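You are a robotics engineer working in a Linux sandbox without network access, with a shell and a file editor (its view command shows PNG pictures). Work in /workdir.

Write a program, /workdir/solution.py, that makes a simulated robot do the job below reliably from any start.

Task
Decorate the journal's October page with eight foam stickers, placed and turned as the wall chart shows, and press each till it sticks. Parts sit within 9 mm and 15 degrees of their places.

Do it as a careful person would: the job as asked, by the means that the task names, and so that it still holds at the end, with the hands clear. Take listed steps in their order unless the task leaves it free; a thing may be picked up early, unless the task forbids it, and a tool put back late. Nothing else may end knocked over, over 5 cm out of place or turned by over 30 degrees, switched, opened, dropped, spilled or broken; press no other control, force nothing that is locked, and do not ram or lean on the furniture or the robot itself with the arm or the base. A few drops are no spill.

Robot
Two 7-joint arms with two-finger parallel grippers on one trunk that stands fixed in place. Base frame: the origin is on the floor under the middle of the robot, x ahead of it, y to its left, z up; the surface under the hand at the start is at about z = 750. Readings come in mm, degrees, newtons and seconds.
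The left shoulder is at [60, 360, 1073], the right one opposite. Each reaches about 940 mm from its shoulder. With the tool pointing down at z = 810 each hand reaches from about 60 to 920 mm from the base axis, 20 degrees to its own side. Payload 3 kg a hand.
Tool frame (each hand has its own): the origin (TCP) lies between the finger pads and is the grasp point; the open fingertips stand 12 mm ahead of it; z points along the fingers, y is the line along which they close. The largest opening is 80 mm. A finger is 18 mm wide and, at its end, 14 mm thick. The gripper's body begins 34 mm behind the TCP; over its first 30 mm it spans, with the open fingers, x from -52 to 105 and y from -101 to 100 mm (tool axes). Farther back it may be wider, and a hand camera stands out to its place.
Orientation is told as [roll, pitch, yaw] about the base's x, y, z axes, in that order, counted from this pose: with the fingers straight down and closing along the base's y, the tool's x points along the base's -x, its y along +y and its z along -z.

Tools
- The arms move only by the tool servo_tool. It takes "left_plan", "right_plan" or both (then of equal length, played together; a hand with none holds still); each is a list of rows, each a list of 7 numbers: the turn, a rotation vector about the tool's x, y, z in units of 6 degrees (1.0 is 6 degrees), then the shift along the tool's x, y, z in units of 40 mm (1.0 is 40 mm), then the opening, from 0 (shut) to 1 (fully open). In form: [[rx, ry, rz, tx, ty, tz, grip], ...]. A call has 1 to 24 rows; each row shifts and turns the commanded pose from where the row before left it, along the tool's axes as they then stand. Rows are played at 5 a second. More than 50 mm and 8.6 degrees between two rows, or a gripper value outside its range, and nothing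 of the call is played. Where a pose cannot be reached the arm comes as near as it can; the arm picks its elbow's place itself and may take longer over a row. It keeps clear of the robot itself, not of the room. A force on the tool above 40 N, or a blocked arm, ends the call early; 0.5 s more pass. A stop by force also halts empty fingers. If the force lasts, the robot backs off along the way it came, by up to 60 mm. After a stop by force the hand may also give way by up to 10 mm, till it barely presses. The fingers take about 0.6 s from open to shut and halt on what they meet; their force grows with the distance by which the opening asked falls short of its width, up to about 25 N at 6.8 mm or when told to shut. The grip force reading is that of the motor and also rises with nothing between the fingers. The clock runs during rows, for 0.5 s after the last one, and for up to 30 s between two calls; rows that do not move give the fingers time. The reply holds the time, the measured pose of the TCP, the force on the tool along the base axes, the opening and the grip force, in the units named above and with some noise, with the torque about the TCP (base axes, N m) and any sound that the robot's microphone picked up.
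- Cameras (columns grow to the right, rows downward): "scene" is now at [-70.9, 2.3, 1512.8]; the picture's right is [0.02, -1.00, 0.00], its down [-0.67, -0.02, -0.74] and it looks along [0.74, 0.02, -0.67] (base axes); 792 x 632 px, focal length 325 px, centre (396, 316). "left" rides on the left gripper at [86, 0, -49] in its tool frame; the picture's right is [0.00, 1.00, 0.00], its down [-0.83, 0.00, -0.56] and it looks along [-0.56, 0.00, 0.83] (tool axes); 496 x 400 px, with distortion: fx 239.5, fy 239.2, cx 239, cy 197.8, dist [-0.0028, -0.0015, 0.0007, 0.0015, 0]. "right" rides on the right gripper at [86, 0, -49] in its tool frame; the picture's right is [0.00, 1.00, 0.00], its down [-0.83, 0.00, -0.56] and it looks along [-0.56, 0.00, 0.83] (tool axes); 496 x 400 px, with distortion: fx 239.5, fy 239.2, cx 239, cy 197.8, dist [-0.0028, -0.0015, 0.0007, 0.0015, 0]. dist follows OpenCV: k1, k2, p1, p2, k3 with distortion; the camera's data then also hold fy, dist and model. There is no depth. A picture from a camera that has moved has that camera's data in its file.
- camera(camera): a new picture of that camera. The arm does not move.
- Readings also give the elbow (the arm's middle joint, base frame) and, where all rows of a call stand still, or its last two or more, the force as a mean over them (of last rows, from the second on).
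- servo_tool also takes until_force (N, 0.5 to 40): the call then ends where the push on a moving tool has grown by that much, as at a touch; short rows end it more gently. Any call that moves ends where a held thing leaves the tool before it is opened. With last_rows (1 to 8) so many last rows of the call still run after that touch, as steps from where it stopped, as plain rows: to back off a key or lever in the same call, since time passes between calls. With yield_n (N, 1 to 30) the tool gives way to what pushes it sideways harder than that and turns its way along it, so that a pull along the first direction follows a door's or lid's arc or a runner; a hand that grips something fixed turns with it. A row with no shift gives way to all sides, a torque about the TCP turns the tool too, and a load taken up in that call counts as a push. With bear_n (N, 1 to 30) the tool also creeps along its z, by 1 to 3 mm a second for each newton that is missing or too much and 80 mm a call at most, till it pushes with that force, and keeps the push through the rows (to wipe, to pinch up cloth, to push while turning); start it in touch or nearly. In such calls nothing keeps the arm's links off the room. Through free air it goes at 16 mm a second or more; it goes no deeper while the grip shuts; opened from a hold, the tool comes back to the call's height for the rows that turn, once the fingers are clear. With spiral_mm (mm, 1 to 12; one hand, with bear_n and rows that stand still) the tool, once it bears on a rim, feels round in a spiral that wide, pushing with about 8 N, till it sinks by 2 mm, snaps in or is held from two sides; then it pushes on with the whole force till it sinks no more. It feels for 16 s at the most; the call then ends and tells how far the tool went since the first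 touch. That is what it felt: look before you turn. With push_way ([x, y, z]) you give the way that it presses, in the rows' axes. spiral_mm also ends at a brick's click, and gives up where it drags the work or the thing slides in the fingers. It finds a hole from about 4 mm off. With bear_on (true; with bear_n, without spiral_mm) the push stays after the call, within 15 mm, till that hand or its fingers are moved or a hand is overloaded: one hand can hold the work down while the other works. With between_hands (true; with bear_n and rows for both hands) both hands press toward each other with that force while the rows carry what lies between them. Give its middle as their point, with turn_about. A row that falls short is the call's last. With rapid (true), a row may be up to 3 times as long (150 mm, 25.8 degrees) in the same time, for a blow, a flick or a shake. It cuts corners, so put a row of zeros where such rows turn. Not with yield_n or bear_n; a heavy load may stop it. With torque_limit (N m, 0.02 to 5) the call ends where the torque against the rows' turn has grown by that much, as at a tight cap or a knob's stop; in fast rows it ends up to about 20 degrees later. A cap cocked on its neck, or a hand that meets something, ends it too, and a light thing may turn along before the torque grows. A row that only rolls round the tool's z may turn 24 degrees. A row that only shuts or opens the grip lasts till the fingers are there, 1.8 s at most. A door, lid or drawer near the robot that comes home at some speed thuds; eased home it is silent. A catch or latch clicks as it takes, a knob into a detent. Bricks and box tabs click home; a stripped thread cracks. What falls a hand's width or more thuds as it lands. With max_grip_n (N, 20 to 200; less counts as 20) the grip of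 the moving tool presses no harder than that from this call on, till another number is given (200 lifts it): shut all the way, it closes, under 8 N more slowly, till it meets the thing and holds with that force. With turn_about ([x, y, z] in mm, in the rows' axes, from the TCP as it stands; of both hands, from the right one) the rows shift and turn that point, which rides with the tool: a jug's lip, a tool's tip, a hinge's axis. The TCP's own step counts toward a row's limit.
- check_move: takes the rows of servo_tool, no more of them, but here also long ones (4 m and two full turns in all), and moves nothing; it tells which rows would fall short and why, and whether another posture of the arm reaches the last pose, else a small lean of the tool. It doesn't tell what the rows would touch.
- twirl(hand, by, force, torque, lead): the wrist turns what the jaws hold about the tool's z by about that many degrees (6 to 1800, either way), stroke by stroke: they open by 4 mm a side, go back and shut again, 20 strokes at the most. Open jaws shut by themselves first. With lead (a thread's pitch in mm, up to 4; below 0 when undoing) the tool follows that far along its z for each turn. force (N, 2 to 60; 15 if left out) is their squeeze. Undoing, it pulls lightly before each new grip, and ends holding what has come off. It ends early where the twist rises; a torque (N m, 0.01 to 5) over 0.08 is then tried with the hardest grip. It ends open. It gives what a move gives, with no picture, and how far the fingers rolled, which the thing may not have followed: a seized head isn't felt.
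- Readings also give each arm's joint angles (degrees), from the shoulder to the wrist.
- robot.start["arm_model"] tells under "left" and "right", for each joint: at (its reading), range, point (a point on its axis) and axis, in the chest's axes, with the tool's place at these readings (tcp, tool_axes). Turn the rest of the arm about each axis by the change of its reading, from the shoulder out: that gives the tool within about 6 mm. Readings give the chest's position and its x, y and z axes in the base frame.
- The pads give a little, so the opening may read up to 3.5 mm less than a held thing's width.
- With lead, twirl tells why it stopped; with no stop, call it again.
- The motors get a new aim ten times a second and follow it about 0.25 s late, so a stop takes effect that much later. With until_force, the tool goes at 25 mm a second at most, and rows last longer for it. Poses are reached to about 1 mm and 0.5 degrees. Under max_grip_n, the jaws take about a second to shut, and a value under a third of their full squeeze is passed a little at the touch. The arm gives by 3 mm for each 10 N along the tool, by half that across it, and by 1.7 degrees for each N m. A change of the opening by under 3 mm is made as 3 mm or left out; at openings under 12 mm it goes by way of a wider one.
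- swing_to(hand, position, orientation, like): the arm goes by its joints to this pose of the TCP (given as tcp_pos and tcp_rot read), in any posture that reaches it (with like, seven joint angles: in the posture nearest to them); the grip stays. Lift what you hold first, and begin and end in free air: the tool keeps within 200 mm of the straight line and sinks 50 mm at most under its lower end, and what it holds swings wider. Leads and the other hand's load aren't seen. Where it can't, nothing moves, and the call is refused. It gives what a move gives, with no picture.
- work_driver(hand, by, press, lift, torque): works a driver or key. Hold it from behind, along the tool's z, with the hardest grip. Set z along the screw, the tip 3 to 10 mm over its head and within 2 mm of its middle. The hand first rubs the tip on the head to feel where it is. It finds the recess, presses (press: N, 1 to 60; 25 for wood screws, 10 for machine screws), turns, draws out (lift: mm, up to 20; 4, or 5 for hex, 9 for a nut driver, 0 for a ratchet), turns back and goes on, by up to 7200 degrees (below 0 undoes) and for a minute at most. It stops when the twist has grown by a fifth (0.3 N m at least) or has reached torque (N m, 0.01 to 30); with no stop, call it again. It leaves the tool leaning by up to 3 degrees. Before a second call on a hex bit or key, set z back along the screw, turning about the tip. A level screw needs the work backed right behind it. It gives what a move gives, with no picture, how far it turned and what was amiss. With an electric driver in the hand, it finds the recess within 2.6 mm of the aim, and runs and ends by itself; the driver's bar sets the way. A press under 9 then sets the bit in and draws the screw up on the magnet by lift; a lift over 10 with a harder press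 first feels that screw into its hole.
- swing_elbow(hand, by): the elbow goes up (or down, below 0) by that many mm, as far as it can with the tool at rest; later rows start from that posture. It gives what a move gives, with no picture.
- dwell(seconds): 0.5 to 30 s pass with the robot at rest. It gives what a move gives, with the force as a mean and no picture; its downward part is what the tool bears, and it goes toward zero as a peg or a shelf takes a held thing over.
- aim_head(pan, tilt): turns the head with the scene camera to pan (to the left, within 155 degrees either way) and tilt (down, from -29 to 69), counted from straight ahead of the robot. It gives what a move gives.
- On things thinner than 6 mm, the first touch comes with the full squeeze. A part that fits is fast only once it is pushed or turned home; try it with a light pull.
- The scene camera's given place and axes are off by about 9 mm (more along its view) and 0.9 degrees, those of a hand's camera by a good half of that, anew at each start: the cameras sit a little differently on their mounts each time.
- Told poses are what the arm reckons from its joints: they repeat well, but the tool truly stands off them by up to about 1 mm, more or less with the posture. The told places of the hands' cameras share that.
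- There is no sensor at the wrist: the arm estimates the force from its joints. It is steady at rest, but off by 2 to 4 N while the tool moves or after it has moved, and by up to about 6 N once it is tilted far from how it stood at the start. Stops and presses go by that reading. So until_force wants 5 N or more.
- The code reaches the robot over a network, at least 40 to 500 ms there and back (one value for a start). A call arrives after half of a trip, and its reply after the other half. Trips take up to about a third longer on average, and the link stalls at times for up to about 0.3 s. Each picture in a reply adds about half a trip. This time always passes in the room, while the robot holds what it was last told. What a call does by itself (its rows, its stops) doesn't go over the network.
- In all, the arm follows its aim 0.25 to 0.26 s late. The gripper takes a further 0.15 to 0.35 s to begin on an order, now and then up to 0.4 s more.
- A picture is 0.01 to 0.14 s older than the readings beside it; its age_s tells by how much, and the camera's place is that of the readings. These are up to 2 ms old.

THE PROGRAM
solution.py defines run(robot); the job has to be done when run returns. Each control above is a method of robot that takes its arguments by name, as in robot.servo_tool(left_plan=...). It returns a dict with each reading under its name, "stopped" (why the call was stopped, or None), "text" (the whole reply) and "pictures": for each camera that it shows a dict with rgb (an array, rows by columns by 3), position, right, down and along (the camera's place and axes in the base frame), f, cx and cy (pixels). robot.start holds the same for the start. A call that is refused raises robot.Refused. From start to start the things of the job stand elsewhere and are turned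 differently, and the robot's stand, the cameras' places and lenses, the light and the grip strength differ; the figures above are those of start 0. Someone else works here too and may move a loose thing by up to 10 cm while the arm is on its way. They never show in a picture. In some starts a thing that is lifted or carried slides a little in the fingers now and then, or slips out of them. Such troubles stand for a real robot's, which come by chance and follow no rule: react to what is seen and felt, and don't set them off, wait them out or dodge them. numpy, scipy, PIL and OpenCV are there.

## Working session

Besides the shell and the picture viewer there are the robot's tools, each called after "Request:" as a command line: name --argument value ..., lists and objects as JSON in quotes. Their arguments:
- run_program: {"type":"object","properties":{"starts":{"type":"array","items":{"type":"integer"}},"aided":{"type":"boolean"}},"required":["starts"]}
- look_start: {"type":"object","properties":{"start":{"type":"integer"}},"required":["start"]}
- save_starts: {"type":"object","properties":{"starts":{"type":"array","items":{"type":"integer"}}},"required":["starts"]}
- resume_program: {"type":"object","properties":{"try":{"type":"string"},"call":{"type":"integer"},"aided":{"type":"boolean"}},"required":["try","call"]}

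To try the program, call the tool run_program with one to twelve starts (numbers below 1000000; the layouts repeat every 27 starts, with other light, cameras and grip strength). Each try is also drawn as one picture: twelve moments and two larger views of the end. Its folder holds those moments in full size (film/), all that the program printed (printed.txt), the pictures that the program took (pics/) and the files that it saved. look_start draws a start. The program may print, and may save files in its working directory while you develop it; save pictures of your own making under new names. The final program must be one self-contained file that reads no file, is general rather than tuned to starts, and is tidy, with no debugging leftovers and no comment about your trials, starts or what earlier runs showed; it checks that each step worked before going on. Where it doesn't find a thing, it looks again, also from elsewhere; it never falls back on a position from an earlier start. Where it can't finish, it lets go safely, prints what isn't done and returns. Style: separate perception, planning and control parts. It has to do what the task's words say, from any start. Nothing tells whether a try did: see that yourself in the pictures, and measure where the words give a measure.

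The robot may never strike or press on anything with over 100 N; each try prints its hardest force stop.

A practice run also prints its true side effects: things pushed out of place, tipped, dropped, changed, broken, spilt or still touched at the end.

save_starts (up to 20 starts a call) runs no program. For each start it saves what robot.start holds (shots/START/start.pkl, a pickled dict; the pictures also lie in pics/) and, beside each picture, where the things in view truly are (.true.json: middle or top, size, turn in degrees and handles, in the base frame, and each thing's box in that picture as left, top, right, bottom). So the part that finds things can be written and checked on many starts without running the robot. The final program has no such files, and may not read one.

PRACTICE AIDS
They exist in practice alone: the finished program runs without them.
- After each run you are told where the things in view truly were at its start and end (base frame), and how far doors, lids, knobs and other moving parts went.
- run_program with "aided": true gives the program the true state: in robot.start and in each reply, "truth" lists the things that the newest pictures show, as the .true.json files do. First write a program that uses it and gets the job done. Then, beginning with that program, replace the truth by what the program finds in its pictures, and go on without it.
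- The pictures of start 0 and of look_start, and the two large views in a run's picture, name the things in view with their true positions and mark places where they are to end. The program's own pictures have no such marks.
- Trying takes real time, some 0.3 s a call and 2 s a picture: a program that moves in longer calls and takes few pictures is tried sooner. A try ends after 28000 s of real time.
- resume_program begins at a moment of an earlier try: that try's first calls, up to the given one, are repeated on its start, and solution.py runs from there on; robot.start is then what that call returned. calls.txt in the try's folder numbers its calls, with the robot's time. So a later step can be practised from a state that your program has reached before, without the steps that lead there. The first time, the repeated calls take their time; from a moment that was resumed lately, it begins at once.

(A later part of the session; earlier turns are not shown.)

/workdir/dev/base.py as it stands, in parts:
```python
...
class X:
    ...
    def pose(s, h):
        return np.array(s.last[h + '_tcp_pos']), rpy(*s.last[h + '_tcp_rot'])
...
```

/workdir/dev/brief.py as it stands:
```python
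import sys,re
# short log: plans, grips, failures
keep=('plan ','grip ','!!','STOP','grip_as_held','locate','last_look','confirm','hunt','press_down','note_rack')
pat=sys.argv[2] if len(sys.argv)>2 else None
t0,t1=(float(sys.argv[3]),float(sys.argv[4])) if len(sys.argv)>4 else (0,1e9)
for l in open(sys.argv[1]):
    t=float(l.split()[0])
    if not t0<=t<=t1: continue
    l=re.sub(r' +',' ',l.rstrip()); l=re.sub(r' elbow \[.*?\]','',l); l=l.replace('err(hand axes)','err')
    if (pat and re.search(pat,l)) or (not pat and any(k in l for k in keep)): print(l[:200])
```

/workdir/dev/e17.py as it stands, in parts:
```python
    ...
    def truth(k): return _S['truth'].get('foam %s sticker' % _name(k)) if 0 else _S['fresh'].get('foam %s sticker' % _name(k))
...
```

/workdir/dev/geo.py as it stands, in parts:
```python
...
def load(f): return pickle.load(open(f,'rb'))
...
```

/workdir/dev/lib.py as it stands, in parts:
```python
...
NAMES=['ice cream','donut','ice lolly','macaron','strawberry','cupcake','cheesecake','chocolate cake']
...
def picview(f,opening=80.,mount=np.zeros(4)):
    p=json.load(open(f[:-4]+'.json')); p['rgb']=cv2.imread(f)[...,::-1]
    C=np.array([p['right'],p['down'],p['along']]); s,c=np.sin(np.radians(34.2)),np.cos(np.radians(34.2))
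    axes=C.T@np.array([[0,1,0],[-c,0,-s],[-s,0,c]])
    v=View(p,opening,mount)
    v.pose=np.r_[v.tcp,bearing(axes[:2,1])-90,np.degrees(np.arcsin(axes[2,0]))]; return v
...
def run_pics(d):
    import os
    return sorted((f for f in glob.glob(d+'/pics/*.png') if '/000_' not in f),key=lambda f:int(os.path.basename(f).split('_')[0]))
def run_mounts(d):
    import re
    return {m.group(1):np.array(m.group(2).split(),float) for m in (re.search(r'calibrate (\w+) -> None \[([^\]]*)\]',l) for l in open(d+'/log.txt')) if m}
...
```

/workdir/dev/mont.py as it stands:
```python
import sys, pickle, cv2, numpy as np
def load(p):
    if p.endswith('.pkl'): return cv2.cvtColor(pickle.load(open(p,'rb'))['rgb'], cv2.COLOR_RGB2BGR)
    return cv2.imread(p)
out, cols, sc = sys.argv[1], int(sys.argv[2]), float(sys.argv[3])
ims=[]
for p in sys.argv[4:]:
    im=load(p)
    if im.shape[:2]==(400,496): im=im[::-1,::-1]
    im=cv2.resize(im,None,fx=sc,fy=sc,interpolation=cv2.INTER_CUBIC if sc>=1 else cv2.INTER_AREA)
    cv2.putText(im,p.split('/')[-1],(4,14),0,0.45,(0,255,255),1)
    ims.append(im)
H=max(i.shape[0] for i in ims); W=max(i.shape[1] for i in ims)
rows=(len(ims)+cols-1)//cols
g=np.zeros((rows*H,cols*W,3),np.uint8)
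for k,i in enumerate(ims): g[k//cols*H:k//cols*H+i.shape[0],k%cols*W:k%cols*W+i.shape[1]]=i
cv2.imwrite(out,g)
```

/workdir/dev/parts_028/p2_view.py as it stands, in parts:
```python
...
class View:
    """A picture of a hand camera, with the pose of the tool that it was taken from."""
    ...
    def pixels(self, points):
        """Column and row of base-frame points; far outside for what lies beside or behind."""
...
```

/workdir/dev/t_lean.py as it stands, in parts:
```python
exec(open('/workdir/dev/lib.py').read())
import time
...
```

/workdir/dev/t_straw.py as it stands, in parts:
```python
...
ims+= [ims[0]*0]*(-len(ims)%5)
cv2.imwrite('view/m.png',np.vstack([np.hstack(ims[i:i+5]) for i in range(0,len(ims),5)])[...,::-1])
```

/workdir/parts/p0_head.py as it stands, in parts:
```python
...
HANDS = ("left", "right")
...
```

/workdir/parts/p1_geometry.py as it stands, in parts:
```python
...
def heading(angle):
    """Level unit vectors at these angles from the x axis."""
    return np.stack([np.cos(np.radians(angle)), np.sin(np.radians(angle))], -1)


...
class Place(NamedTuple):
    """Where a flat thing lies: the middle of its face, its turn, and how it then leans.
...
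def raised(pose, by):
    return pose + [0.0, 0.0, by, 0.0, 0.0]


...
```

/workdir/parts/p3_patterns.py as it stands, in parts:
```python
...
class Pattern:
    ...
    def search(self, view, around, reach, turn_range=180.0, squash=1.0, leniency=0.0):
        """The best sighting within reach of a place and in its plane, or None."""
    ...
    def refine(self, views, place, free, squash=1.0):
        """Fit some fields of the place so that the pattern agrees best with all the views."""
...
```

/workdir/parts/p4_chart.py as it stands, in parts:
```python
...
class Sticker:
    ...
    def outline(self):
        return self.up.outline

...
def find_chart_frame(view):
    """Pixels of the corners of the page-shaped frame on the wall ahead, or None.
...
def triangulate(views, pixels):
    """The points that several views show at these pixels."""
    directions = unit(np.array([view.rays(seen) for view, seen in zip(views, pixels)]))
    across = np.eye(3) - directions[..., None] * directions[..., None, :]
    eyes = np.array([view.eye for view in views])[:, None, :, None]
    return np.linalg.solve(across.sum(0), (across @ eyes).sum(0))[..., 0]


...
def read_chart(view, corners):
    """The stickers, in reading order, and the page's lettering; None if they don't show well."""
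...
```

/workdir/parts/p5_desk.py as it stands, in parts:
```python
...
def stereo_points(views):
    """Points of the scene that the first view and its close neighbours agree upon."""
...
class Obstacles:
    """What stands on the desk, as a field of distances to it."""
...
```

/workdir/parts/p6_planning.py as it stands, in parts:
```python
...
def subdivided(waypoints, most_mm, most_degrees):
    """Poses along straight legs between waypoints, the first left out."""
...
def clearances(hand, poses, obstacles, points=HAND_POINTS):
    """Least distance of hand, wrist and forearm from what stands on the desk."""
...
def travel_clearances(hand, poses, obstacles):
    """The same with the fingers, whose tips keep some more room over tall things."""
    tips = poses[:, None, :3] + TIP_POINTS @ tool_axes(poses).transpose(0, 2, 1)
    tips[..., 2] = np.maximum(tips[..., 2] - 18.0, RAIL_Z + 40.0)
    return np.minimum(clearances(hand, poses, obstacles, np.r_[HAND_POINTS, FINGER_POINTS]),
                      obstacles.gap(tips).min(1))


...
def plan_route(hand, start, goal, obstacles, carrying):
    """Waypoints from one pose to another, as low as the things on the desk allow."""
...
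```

View /workdir/runs/029_start1121/film.png

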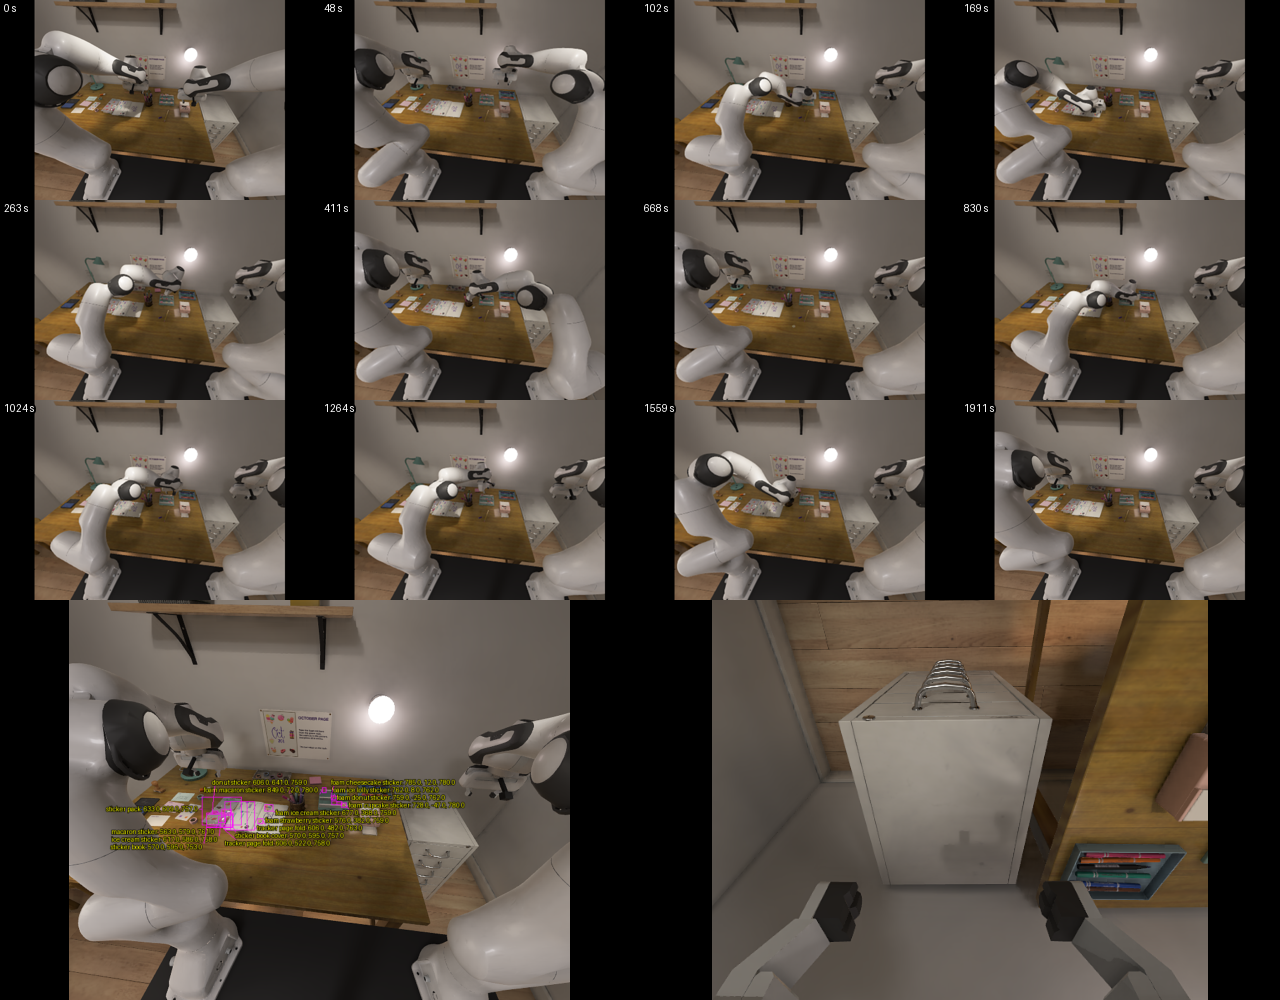

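```bash
cd /workdir && python3 dev/brief.py runs/029_start1121/log.txt 'pick (l|r)|!! |STOP|topple|swing' 0 2000 | grep -v "came down\|left the tool\|transfer Fa" | cut -c1-170 | head -70; ls runs/029_start1121/film runs/029_start1121 | head -40
```

```text
 77.5 c48 pick left ice cream <x9.7 y-0.4 yaw192 t40 d2.5 o46.8 w43.0 c7.4>
 119.0 c69 pick left ice cream <x6.1 y-0.8 yaw186 t0 d0.0 o51.8 w42.8 c2.7>
 171.4 c94 pick left ice cream <x-2.8 y-1.8 yaw276 t0 d0.0 o47.0 w47.0 c0.3>
 213.0 c117 pick left ice cream <x1.3 y-4.2 yaw240 t0 d0.0 o49.1 w49.1 c0.5>
 263.4 c142 pick left strawberry <x-0.3 y-3.0 yaw264 t0 d5.0 o33.9 w30.9 c-0.0>
 310.5 c167 pick left strawberry <x0.5 y-0.8 yaw210 t0 d0.0 o25.8 w25.8 c0.5>
 318.6 c170 !! last_look Failure it wasn't where it had been seen
 318.6 c170 !! pick Failure it wasn't where it had been seen
 353.7 c189 pick right strawberry <x-0.1 y0.5 yaw270 t-25 d0.0 o33.5 w30.6 c7.9>
 370.2 c194 !! last_look Failure it wasn't where it had been seen
 370.2 c194 !! pick Failure it wasn't where it had been seen
 391.1 c205 pick right strawberry <x-0.1 y0.1 yaw270 t-20 d0.0 o33.0 w30.6 c5.1>
 401.3 c209 !! last_look Failure it wasn't where it had been seen
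 401.3 c209 !! pick Failure it wasn't where it had been seen
 423.1 c220 pick right strawberry <x-2.1 y-3.5 yaw252 t-25 d0.0 o32.2 w29.0 c7.7>
 450.0 c230 !! pick Failure the fingers didn't get hold of it
 478.2 c245 pick right strawberry <x-0.1 y0.1 yaw270 t-20 d0.0 o35.4 w30.6 c5.1>
 488.7 c249 !! last_look Failure it wasn't where it had been seen
 488.7 c249 !! pick Failure it wasn't where it had been seen
 512.8 c261 pick right strawberry <x-2.1 y-3.5 yaw252 t-25 d0.0 o29.5 w29.0 c7.7>
 540.1 c271 topple right strawberry <x-2.1 y-3.5 yaw252 t-25 d0.0 o29.5 w29.0 c7.7>
 569.5 c286 pick right strawberry <x0.2 y-0.7 yaw198 t0 d0.0 o28.6 w26.0 c0.8>
 607.2 c304 pick right strawberry <x1.6 y-0.2 yaw150 t0 d0.0 o29.1 w25.9 c0.5>
 630.3 c313 topple right strawberry <x1.6 y-0.2 yaw150 t0 d0.0 o29.1 w25.9 c0.5>
 662.3 c329 pick left strawberry <x0.1 y1.5 yaw84 t8 d0.0 o30.9 w30.9 c1.4>
 725.0 c359 pick left donut <x0.8 y-0.3 yaw246 t0 d7.5 o36.0 w33.0 c1.3>
 772.6 c381 pick left donut <x-1.4 y-0.5 yaw186 t8 d0.0 o32.3 w32.2 c2.7>
 810.8 c400 pick left donut <x-1.4 y-0.5 yaw6 t-8 d0.0 o32.3 w32.2 c2.8>
 830.9 c407 STOP stopped in row 3 (left hand): the force on the tool passed its limit a left pose [758.4 -24.8 775.2 5.8 -7.9] F [ 0.6 -0.4 -1.4] open 41.0 asked 41.3 sq 
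 853.9 c420 pick left donut <x-1.4 y-0.6 yaw192 t8 d0.0 o32.8 w32.7 c3.0>
 896.9 c440 pick left donut <x-1.4 y-0.6 yaw12 t-8 d0.0 o32.8 w32.7 c3.2>
 940.9 c465 pick left donut <x-1.4 y-0.6 yaw192 t8 d0.0 o32.8 w32.7 c3.0>
 989.7 c487 pick left donut <x-1.4 y-0.6 yaw12 t-8 d0.0 o32.8 w32.7 c3.2>
1036.1 c507 pick left donut <x-1.4 y-0.6 yaw192 t8 d0.0 o32.8 w32.7 c3.0>
1082.2 c527 pick left donut <x-1.4 y-0.6 yaw12 t-8 d0.0 o32.8 w32.7 c3.2>
1127.2 c547 pick left donut <x-1.4 y-0.6 yaw192 t8 d0.0 o32.8 w32.7 c3.0>
1177.2 c570 pick left ice lolly <x0.4 y-2.0 yaw240 t0 d5.0 o35.6 w32.6 c-0.8>
1219.1 c591 pick left ice lolly <x-2.5 y2.7 yaw348 t-8 d0.0 o29.9 w29.9 c0.8>
1258.8 c611 !! transfer Impasse no grip on it is within reach and clear of other things
1264.0 c614 pick left ice lolly <x-0.3 y2.1 yaw174 t25 d0.0 o36.9 w30.1 c5.9>
1306.7 c634 pick left ice lolly <x-2.1 y2.6 yaw336 t-8 d0.0 o30.2 w30.2 c1.7>
1332.0 c643 !! pick Failure the fingers didn't get hold of it
1353.7 c654 pick left ice lolly <x-3.3 y3.3 yaw150 t8 d0.0 o30.3 w30.2 c1.7>
1381.8 c663 !! pick Failure the fingers didn't get hold of it
1401.6 c674 pick left ice lolly <x-2.2 y2.8 yaw162 t8 d0.0 o29.9 w29.9 c0.9>
1421.3 c682 !! pick Failure the fingers didn't get hold of it
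1441.0 c693 pick left ice lolly <x3.0 y1.5 yaw0 t0 d0.0 o31.1 w31.1 c4.9>
1494.4 c719 pick right chocolate cake <x-2.9 y-8.4 yaw72 t-20 d7.5 o27.5 w24.5 c1.4>
1545.6 c742 pick left chocolate cake <x3.0 y1.2 yaw6 t20 d0.0 o29.9 w29.8 c6.6>
1599.1 c765 pick left chocolate cake <x3.0 y1.2 yaw6 t20 d0.0 o29.9 w29.8 c6.6>
1635.9 c784 pick left chocolate cake <x3.0 y1.2 yaw6 t20 d0.0 o29.9 w29.8 c6.6>
1672.6 c803 pick left chocolate cake <x3.0 y1.2 yaw6 t20 d0.0 o29.9 w29.8 c6.6>
1713.1 c825 pick left chocolate cake <x3.0 y1.2 yaw6 t20 d0.0 o29.9 w29.8 c6.6>
1750.1 c844 pick left chocolate cake <x-1.2 y-2.8 yaw30 t25 d0.0 o27.4 w26.1 c13.5>
1787.1 c863 pick left chocolate cake <x3.5 y1.1 yaw0 t25 d0.0 o30.2 w30.0 c5.3>
1822.1 c882 pick left chocolate cake <x-1.2 y-2.8 yaw30 t25 d0.0 o27.4 w26.1 c13.5>
1859.9 c901 pick left chocolate cake <x3.0 y1.2 yaw6 t20 d0.0 o29.9 w29.8 c6.6>
runs/029_start1121:
bias.txt
calls.txt
film
film.png
fin.txt
log.txt
pics
printed.txt
solution.py
truth.txt

runs/029_start1121/film:
00_0s.png
01_48s.png
02_102s.png
03_169s.png
04_263s.png
05_411s.png
06_668s.png
07_830s.png
08_1024s.png
09_1264s.png
10_1559s.png
11_1911s.png
```

```bash
cd /workdir && python3 - <<'EOF'
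import cv2,glob,numpy as np
fs=sorted(glob.glob('runs/029_start1121/film/*.png')); ims=[]
for f in fs:
    im=cv2.imread(f); h,w=im.shape[:2]
    c=im[int(.36*h):int(.58*h),int(.36*w):int(.60*w)]
    c=cv2.resize(c,(380,278),interpolation=cv2.INTER_CUBIC); cv2.putText(c,f.split('_')[-1],(4,16),0,.6,(0,255,255),1); ims.append(c)
cv2.imwrite('view/m.png',np.vstack([np.hstack(ims[i:i+4]) for i in (0,4,8)]))
EOF
```

```text
(no output)
```

View /workdir/view/m.png

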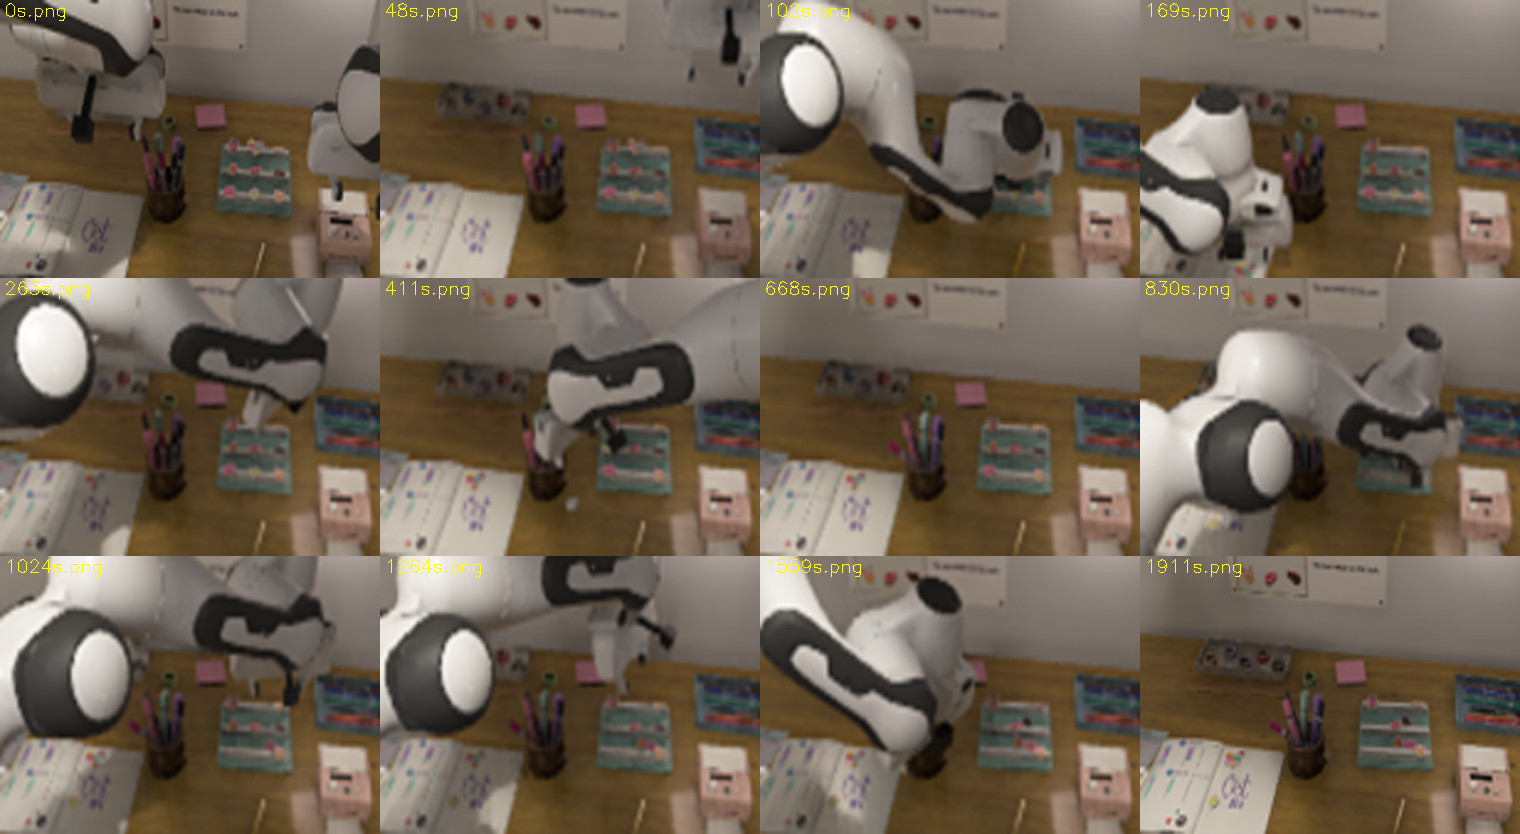

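```bash
cd /workdir && cat > dev/pics_between.py <<'EOF'
import sys,glob,os
d=sys.argv[1]; t0,t1=map(float,sys.argv[2:4])
L=[l.split() for l in open(d+'/calls.txt') if l.split()[-1]=='camera']
pics=sorted((f for f in glob.glob(d+'/pics/*.png') if '/000_' not in f),key=lambda f:int(os.path.basename(f).split('_')[0]))
for l,f in zip(L,pics):
    t=float([x for x in l[1:] if x.replace('.','').isdigit()][0])
    if t0<=t<=t1: print(f, *( [t] if len(sys.argv)>4 else []))
EOF
head -3 runs/029_start1121/calls.txt; python3 dev/pics_between.py runs/029_start1121 285 570 t | awk '{printf "%s:%s ", substr($1,25), $2}'; python3 dev/mont.py view/m.png 6 0.55 $(python3 dev/pics_between.py runs/029_start1121 285 570)
```

```text
1 2.8 s servo_tool
2 6.6 s servo_tool
3 8.6 s servo_tool
191_left.png:293.2 193_left.png:295.6 195_left.png:302.2 197_left.png:304.1 200_left.png:308.8 202_left.png:310.7 205_left.png:318.8 211_left.png:327.9 213_left.png:330.2 215_left.png:339.6 217_left.png:342.5 220_left.png:344.8 222_left.png:347.0 224_left.png:351.7 226_left.png:353.8 232_right.png:370.4 237_right.png:379.0 239_right.png:384.4 242_right.png:389.1 244_right.png:391.3 248_right.png:401.5 254_right.png:410.8 256_right.png:416.3 258_right.png:421.2 260_right.png:423.3 265_right.png:433.9 278_right.png:464.9 280_right.png:467.9 282_right.png:472.8 284_right.png:474.8 287_right.png:478.4 292_right.png:488.9 298_right.png:502.9 300_right.png:506.1 303_right.png:511.1 305_right.png:513.0 309_right.png:523.6 325_right.png:561.9 327_right.png:564.1 330_right.png:567.6 332_right.png:569.6 
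```

View /workdir/view/m.png

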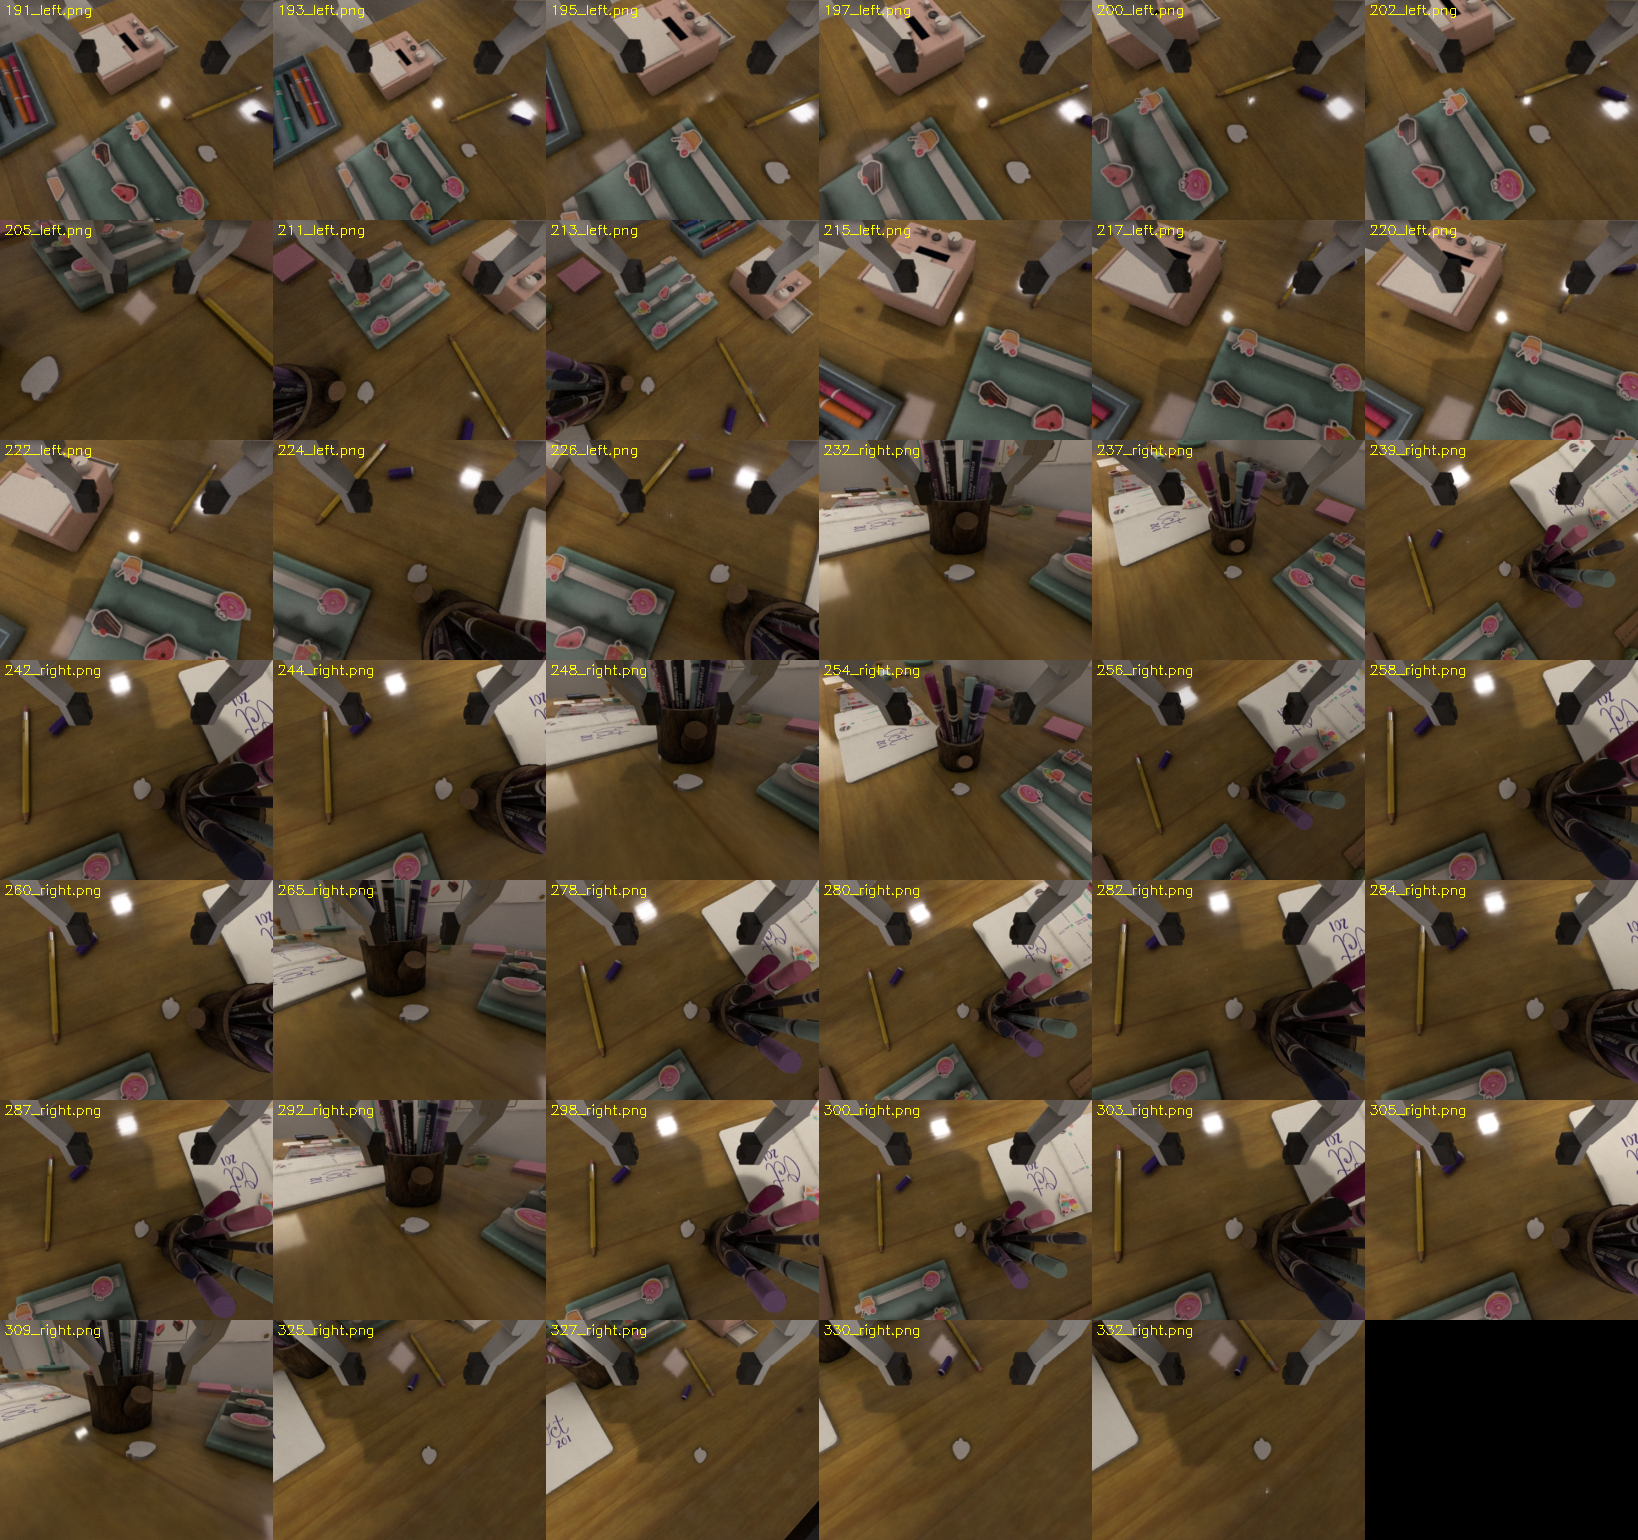

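```bash
cd /workdir && python3 dev/brief.py runs/029_start1121/log.txt . 505 570 | cut -c1-220; python3 dev/mont.py view/m.png 3 1.0 runs/029_start1121/pics/{309,327}_right.png $(python3 dev/pics_between.py runs/029_start1121 570 720 | sed -n '2p;5p;8p;14p')
```

```text
 512.8 c261 confirm relief (654.5 142.1 754.0 145.5) -> (654.8 142.8 751.1 145.0 lean -9 7)
 512.8 c261 locate strawberry -> (654.8 142.8 754.0 145.0) off [252.44 145.34]
 512.8 c261 transfer strawberry inf
 512.8 c261 plan [[15.70 right <x-2.1 y-3.5 yaw252 t-25 d0.0 o29.5 w29.0 c7.7>] None]
 512.8 c261 pick right strawberry <x-2.1 y-3.5 yaw252 t-25 d0.0 o29.5 w29.0 c7.7>
 523.4 c265 last_look right strawberry [7.00 12.00] -> (654.6 142.4 754.0 142.7)
 533.6 c268 feel_down [658.4 144. 764.7 34.7 -25. ] 28.00 4.50 -> True right pose [658.8 143.7 764.6 35. -25. ] F [0.9 0.6 0.6] open 38.2 asked 38.5 sq 0.0 z1164
 538.4 c270 grip 28.97 4.50 -> True right pose [658.8 143.8 764.6 35. -25. ] F [1. 1. 0.] open 22.9 asked 21.3 sq 3.8 z1164
 540.1 c271 topple right strawberry <x-2.1 y-3.5 yaw252 t-25 d0.0 o29.5 w29.0 c7.7>
 549.5 c274 raise_elbow 1224 right pose [355.9 185.2 866.1 -36.3 80.1] F [-2.2 1.7 -0.5] open 22.7 asked 21.3 sq 3.9 z1224
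 553.5 c276 let_go_moving [495.9 80.4 806. -36.6 80. ] 54.48 -> None right pose [495.5 80. 806.4 -36.8 80.1] F [-1.4 1.3 -0.1] open 54.7 asked 54.5 sq 0.0 z1147
 561.7 c280 note_rack View (775.5 19.0 778.0 2.0) -> None (775.5 19.0 778.0 2.0) rails [-55.4 5.5 74.6]
 561.7 c280 hunt strawberry
 569.5 c286 confirm relief (388.2 129.2 754.0 -42.0) -> (388.0 128.3 750.6 -40.9 lean 5 -12)
 569.5 c286 locate strawberry -> (388.0 128.3 750.6 -40.9 lean 5 -12) off [316.74 40.59] TRUE back [388.0, 129.0, 752.0] yaw 48.0 tilt 180
 569.5 c286 transfer strawberry inf
 569.5 c286 plan [[1.71 right <x0.2 y-0.7 yaw198 t0 d0.0 o28.6 w26.0 c0.8>] None]
 569.5 c286 pick right strawberry <x0.2 y-0.7 yaw198 t0 d0.0 o28.6 w26.0 c0.8>
```

View /workdir/view/m.png

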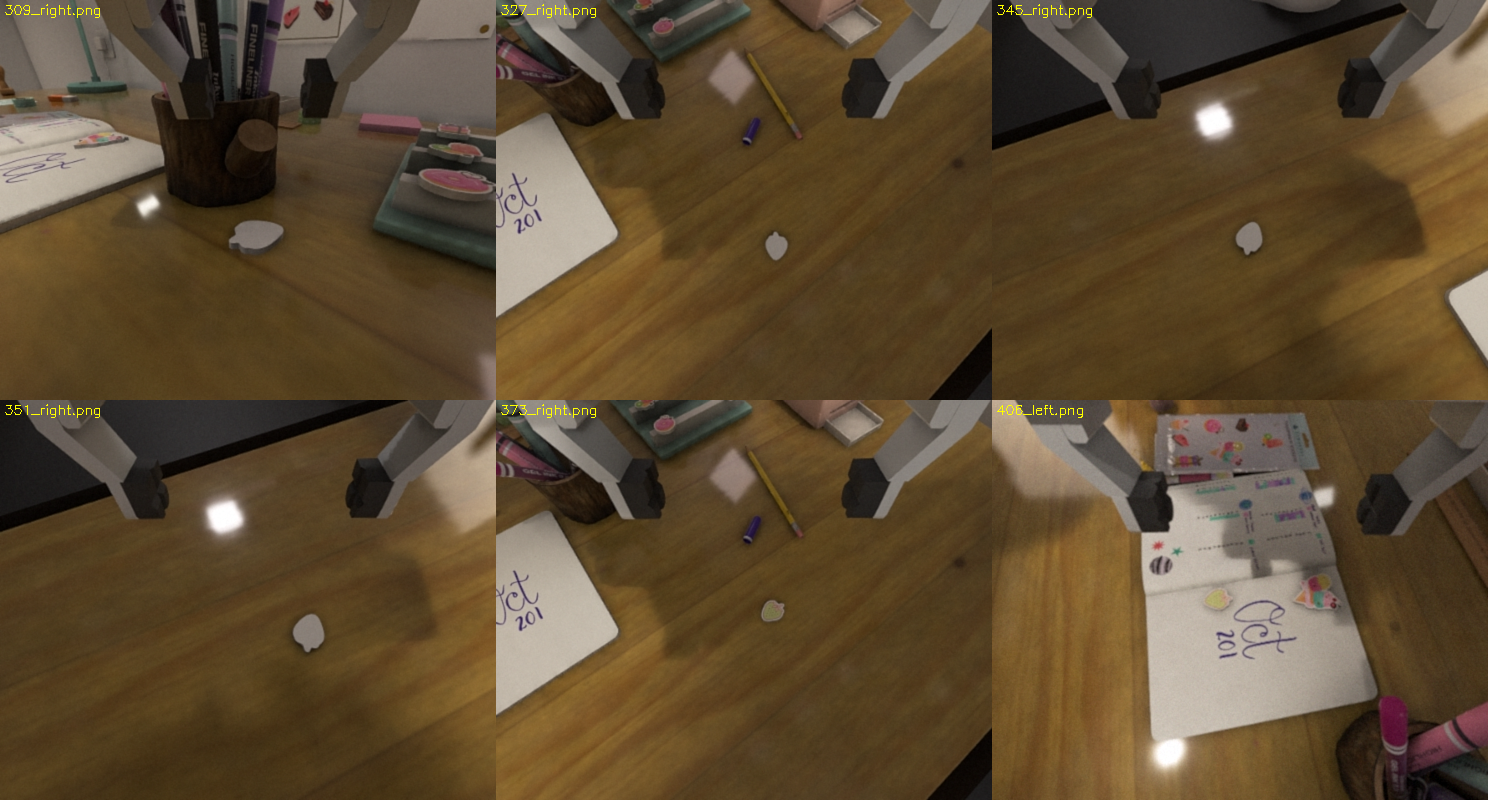

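```bash
cd /workdir && cat > dev/t_hover.py <<'EOF'
exec(open('/workdir/dev/lib.py').read())
import re
d='runs/029_start1121'
def run_points(d):
    M=run_mounts(d); P=[]
    for h in HANDS:
        V=[v for v in (picview(f,80,M[h]) for f in run_pics(d)[:34] if f.endswith(h+'.png')) if abs(v.pose[4]-10)<1.5 and v.pose[2]>1000 and abs(v.pose[3])<2][:5]
        P.append(stereo_points(V))
    return np.concatenate(P)
O=Obstacles(run_points(d))
p=np.array([658.8,143.7,764.6,35,-25.])
P=np.array([raised(p,z) for z in (0,12,25,40,60,80)])
print(clearances('right',P,O), travel_clearances('right',P,O))
p=np.array([657,143,764.6,54,-20.]); P=np.array([raised(p,z) for z in (0,12,25,40,60,80)]); print(clearances('right',P,O))
r=plan_route('right',raised(P[0]*0+[658.8,143.7,764.6,35,-25.],12),np.array([355.9,185.2,866.1,-36.3,0]),O,True); print(np.array(r))
Q=subdivided([np.array([658.8,143.7,776.6,35,-25.]),*r],15,6); print(travel_clearances('right',Q,O).round(0))
EOF
python3 dev/t_hover.py
```

```text
[ 3.53  5.27  2.91  2.12 -2.    7.36] [-2.   -2.   -1.96  2.12 -2.    7.36]
[ 3.8   4.82  2.31  2.31 -1.47  4.67]
[[658.8 143.7 812.   35.  -25. ]
 [355.9 185.2 866.1 -36.3   0. ]
 [355.9 185.2 866.1 -36.3   0. ]]
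[-2.  1.  1.  7. 15. 24. 34. 45. 57. 66. 66. 66. 66. 66. 66. 66. 66. 67. 70. 73. 75. 78. 81. 84. 84.]
```

```bash
cd /workdir && cat > dev/lost.py <<'EOF'
import sys,re,glob,json
for d in sorted(glob.glob('/workdir/runs/%s_*'%sys.argv[1])):
    L=open(d+'/log.txt').read().split('\n'); T=[json.loads(l) for l in open(d+'/truth.txt')]
    seen=set()
    for i,l in enumerate(L):
        m=re.search(r'^ *(\S+) c(\d+) +hunt (.*)',l)
        if m: t0,c0,name=float(m[1]),int(m[2]),m[3].strip(); conf=[]
        if ' confirm ' in l: conf.append(re.sub(r'.*confirm ','',l).strip())
        if '!! hunt' in l:
            c1=int(l.split()[1][1:]); n='foam %s sticker'%name
            tr=[t[3][n] for t in T if c0<t[0]<=c1 and n in t[3]]
            last=[t[3][n] for t in T if n in t[3]][-1]
            key=(name,str(tr[-1:]))
            if key in seen: continue
            seen.add(key)
            print(d[-4:],name[:6],'t%.0f'%t0,'views',len(tr),tr[-1] if tr else ('unseen',last),'conf',[c[:44] for c in conf[:2]])
EOF
python3 dev/lost.py 029
```

```text
1110 ice cr t260 views 5 [[520.0, -25.0, 765.0], 53.0, 90] conf []
1110 donut t393 views 11 [[792.0, -226.0, 772.0], -110.0, 123] conf ['relief (791.3 -225.0 770.1 168.4 lean -22 -4', 'relief (528.9 36.9 761.0 -82.6) -> None']
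1110 ice lo t901 views 8 [[776.0, -162.0, 762.0], -156.0, 180] conf ['relief (773.7 -161.8 761.5 92.7) -> None', 'relief (775.2 -164.4 769.1 95.7 lean 25 29) ']
1112 cupcak t617 views 0 ('unseen', [[690.0, -228.0, 780.0], -90.0, 0]) conf ['tint (859.8 -237.7 696.4 89.0 lean 4 18) -> ', 'tint (811.1 -213.1 793.3 78.1 lean -2 34) ->']
1116 ice cr t154 views 0 ('unseen', [[738.0, -76.0, 762.0], -142.0, 180]) conf ['relief (737.2 -73.8 764.4 139.4 lean 20 -50)']
1117 ice cr t220 views 5 [[523.0, 246.0, 773.0], -22.0, 90] conf []
1119 ice cr t176 views 4 [[767.0, -26.0, 778.0], -67.0, 48] conf []
1119 donut t412 views 5 [[607.0, -213.0, 912.0], -84.0, 115] conf []
1119 chocol t731 views 12 [[712.0, -41.0, 762.0], -11.0, 180] conf ['relief (714.3 -39.4 759.8 -122.3 lean 5 -54)', 'relief (721.1 -40.8 761.1 69.6 lean 10 48) -']
1119 cupcak t957 views 8 [[776.0, -24.0, 762.0], -33.0, 180] conf ['tint (877.2 -100.7 841.5 -131.9 lean 54 -1) ', 'relief (719.5 -41.4 761.7 172.8 lean 19 43) ']
1123 ice cr t193 views 5 [[438.0, 62.0, 765.0], 51.0, 90] conf []
1123 macaro t554 views 8 [[779.0, -97.0, 762.0], -97.0, 180] conf ['relief (784.8 -98.5 757.7 176.2 lean -12 -34', 'relief (792.1 -99.8 756.1 169.0 lean -0 46) ']
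1125 ice cr t222 views 6 [[759.0, -28.0, 774.0], -101.0, 143] conf ['relief (758.2 -27.6 766.4 172.8 lean -13 28)']
1125 cupcak t537 views 12 [[758.0, -49.0, 774.0], -152.0, 64] conf ['tint (740.9 -70.0 834.9 44.7 lean -26 -7) ->', 'tint (733.0 -96.9 790.6 -127.0 lean -44 62) ']
1128 ice cr t222 views 8 [[726.0, 19.0, 762.0], -65.0, 180] conf ['relief (724.2 17.9 763.4 -145.1 lean 8 23) -', 'relief (723.7 18.6 761.5 -146.0) -> None']
1128 strawb t635 views 10 [[779.0, 45.0, 773.0], -77.0, 127] conf ['relief (785.4 46.6 760.7 -45.3 lean -5 43) -', 'relief (778.4 50.8 766.3 -172.0 lean -3 48) ']
1128 donut t1208 views 9 [[516.0, 76.0, 752.0], -56.0, 180] conf ['relief (518.1 76.4 754.0 -147.8) -> None', 'relief (779.4 64.2 717.0 -38.1 lean -2 47) -']
1148 ice cr t103 views 13 [[749.0, 36.0, 762.0], 4.0, 180] conf ['relief (747.8 34.3 766.1 -75.7 lean -9 23) -', 'relief (746.7 33.9 761.5 -76.1) -> None']
1148 macaro t354 views 8 [[752.0, -11.0, 762.0], 106.0, 180] conf ['relief (752.9 -12.3 763.3 16.8 lean -10 36) ', 'relief (770.2 -93.2 774.0 -79.9 lean 4 -49) ']
1148 chocol t854 views 12 [[759.0, 62.0, 762.0], -99.0, 180] conf ['relief (758.6 58.3 761.5 152.1) -> None', 'relief (759.8 55.6 754.0 151.6) -> None']
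```

```bash
cd /workdir && cat >> dev/lib.py <<'EOF'
def run_looks(d):
    """call -> (file, hand, opening, truth), for the looks after the chart"""
    T=[json.loads(l) for l in open(d+'/truth.txt')]; P=run_pics(d)
    cams=[f for f in P if not f.endswith('_scene.png')]
    return {t[0]:(f,*t[1:]) for t,f in zip(T[::-1][:-5],cams[::-1])}
def look_view(L,c,M):
    f,hand,op,truth=L[c]; assert f.endswith(hand+'.png'); v=picview(f,op,M[hand]); v.truth=truth; v.file=f; return v
def run_stickers(d):
    """chart from the four averaged frames"""
    M=run_mounts(d); fs=[f for f in run_pics(d)[:16] if f.endswith('left.png')]; V=[picview(f,80,M['left']) for f in fs]
    for i in range(len(V)-3):
        if np.linalg.norm(V[i].tcp-V[i+3].tcp)<1:
            v=View({**V[i].picture,'rgb':np.mean([w.rgb for w in V[i:i+4]],0)},80,M['left']); c=find_chart_frame(v)
            if c is not None and (r:=read_chart(v,c)): return r
EOF
cat > dev/mkconf.py <<'EOF'
exec(open('/workdir/dev/lib.py').read())
import re
out=[]
for d in sorted(glob.glob('/workdir/runs/%s_*'%sys.argv[1])):
    L=run_looks(d); calls=sorted(L); last={}
    for l in open(d+'/log.txt'):
        if m:=re.search(r' hunt (.*)',l): name=m[1].strip() if '!!' not in l else name
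        if m:=re.search(r'c(\d+) +confirm (\w+) \((.*?)\) -> (.*)',l):
            c=int(m[1]); 
            if c not in L: continue
            c0=calls[calls.index(c)-1]
            if c-c0>3: continue
            place=[float(x) for x in m[3].replace('lean','').split()]
            n='foam %s sticker'%name; t=L[c][3].get(n) or L[c0][3].get(n)
            out.append(dict(d=d,name=name,layer=m[2],place=place,ok=not m[4].startswith('None'),calls=(c0,c),truth=t))
pickle.dump(out,open('/tmp/conf%s.pkl'%sys.argv[1],'wb'))
from collections import Counter
C=Counter()
for o in out:
    t=o['truth']; near=bool(t) and np.linalg.norm(np.array(t[0][:2])-o['place'][:2])<15 and (t[2]>90)==(o['layer']=='relief')
    o['near']=near; kind='-' if not near else ('flat' if min(t[2],180-t[2])<10 else 'lean')+('%d'%round(t[0][2],-1) if min(t[2],180-t[2])<10 else '')
    C[o['layer'],kind,o['ok']]+=1
pickle.dump(out,open('/tmp/conf%s.pkl'%sys.argv[1],'wb'))
for k in sorted(C): print(k,C[k])
EOF
python3 dev/mkconf.py 029; python3 - <<'EOF'
exec(open('/workdir/dev/lib.py').read())
H=heading(-38.)
for d in sorted(glob.glob('/workdir/runs/029_*')):
    st,_=run_stickers(d); print(round((st[0].outline@H).max(),1),end=' ')
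EOF
```

```text
('relief', '-', False) 25
('relief', '-', True) 17
('relief', 'flat750', False) 1
('relief', 'flat750', True) 10
('relief', 'flat760', False) 31
('relief', 'flat760', True) 49
('relief', 'flat770', True) 7
('relief', 'lean', False) 7
('relief', 'lean', True) 5
('tint', '-', False) 34
('tint', '-', True) 4
('tint', 'flat750', True) 5
('tint', 'flat760', True) 54
('tint', 'flat780', True) 9
('tint', 'lean', True) 28
28.7 29.1 28.9 28.9 28.8 28.8 28.3 28.9 28.3 27.5 28.9 28.3 
```

```bash
cd /workdir && cat > dev/t_conf.py <<'EOF'
exec(open('/workdir/dev/lib.py').read())
out=pickle.load(open('/tmp/conf029.pkl','rb'))
@lru_cache(None)
def ctx(d): return run_looks(d),run_mounts(d),run_stickers(d)[0]
ims=[]; seen=set()
for o in out:
    t=o['truth']
    if o['layer']!='relief' or not o['near'] or o['ok']: continue
    key=(o['d'],o['name'],str(np.round(np.array(t[0])/3)))
    if key in seen: continue
    seen.add(key)
    L,M,st=ctx(o['d']); k=st[NAMES.index(o['name'])]; V=[look_view(L,c,M) for c in o['calls']]; place=Place(*o['place'])
    pat=k.back.pattern
    found=[pat.search(v,place,30,30,leniency=0.5) for v in V]
    sc=0
    if all(found):
        px=[[v.pixels(np.array(s.place[:3]))] for v,s in zip(V,found)]
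        p,sc=pat.refine(V,Place(*triangulate(V,px)[0],*found[0].place[3:]),Place._fields)
    flat=[pat.search(v,Place(*t[0][:2],t[0][2]+2,0),8,180,leniency=0.5) for v in V]
    print(len(ims)//2,o['d'][-4:],o['name'][:6],t,'lean0 %.0f'%place.lean,[f and round(f.score,2) for f in found],round(sc,2),np.array(p).round(0)[2:],'flat',[f and round(f.score,2) for f in flat])
    for v in V:
        q=np.int32(v.pixels(np.array(t[0]))); im=cv2.getRectSubPix(np.uint8(v.rgb[...,::-1]),(90,90),tuple(map(float,q))); ims.append(cv2.resize(im,None,fx=2.2,fy=2.2,interpolation=cv2.INTER_CUBIC))
while len(ims)%8: ims.append(ims[0]*0)
cv2.imwrite('view/m.png',np.vstack([np.hstack(ims[i:i+8]) for i in range(0,len(ims),8)]))
EOF
python3 dev/t_conf.py
```

```text
0 1110 donut [[792.0, -226.0, 772.0], -110.0, 123] lean0 48 [0.65, 0.69] 0.67 [772. 163. -21. -46.] flat [0.31, 0.3]
1 1110 ice lo [[776.0, -162.0, 762.0], -156.0, 180] lean0 0 [0.65, 0.66] 0.66 [761.  93.   5.  -4.] flat [0.64, 0.65]
2 1117 ice lo [[723.0, 3.0, 762.0], -145.0, 180] lean0 45 [0.52, 0.87] 0.48 [757. 103. -15. -44.] flat [0.89, 0.87]
3 1119 chocol [[712.0, -41.0, 762.0], -11.0, 180] lean0 54 [0.65, 0.75] 0.66 [ 760. -122.    4.  -44.] flat [0.76, 0.68]
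4 1123 macaro [[779.0, -97.0, 762.0], -97.0, 180] lean0 40 [0.66, 0.69] 0.6 [755. 173.  -4. -41.] flat [0.67, 0.74]
5 1125 ice cr [[759.0, -28.0, 774.0], -101.0, 143] lean0 32 [0.64, 0.56] 0.61 [772. 172. -11.  31.] flat [0.36, 0.29]
6 1128 ice cr [[725.0, 19.0, 762.0], -66.0, 180] lean0 0 [0.69, 0.6] 0.65 [ 763. -146.   -3.   -9.] flat [0.69, 0.6]
7 1128 strawb [[779.0, 45.0, 773.0], -77.0, 127] lean0 43 [0.64, 0.58] 0.61 [773. -46.   5.  41.] flat [0.48, 0.37]
8 1128 donut [[516.0, 76.0, 752.0], -56.0, 180] lean0 0 [0.63, 0.67] 0.66 [ 756. -150.   -1.    3.] flat [0.63, 0.67]
9 1148 ice cr [[749.0, 36.0, 762.0], 4.0, 180] lean0 25 [0.57, 0.5] 0.51 [768. -74.  -5.  22.] flat [0.55, 0.48]
10 1148 macaro [[752.0, -11.0, 762.0], 106.0, 180] lean0 39 [0.63, 0.68] 0.59 [764.  21.  -4.  38.] flat [0.88, 0.86]
11 1148 chocol [[759.0, 62.0, 762.0], -99.0, 180] lean0 0 [0.52, 0.71] 0.62 [766. 153.   4.   0.] flat [0.53, 0.72]
```

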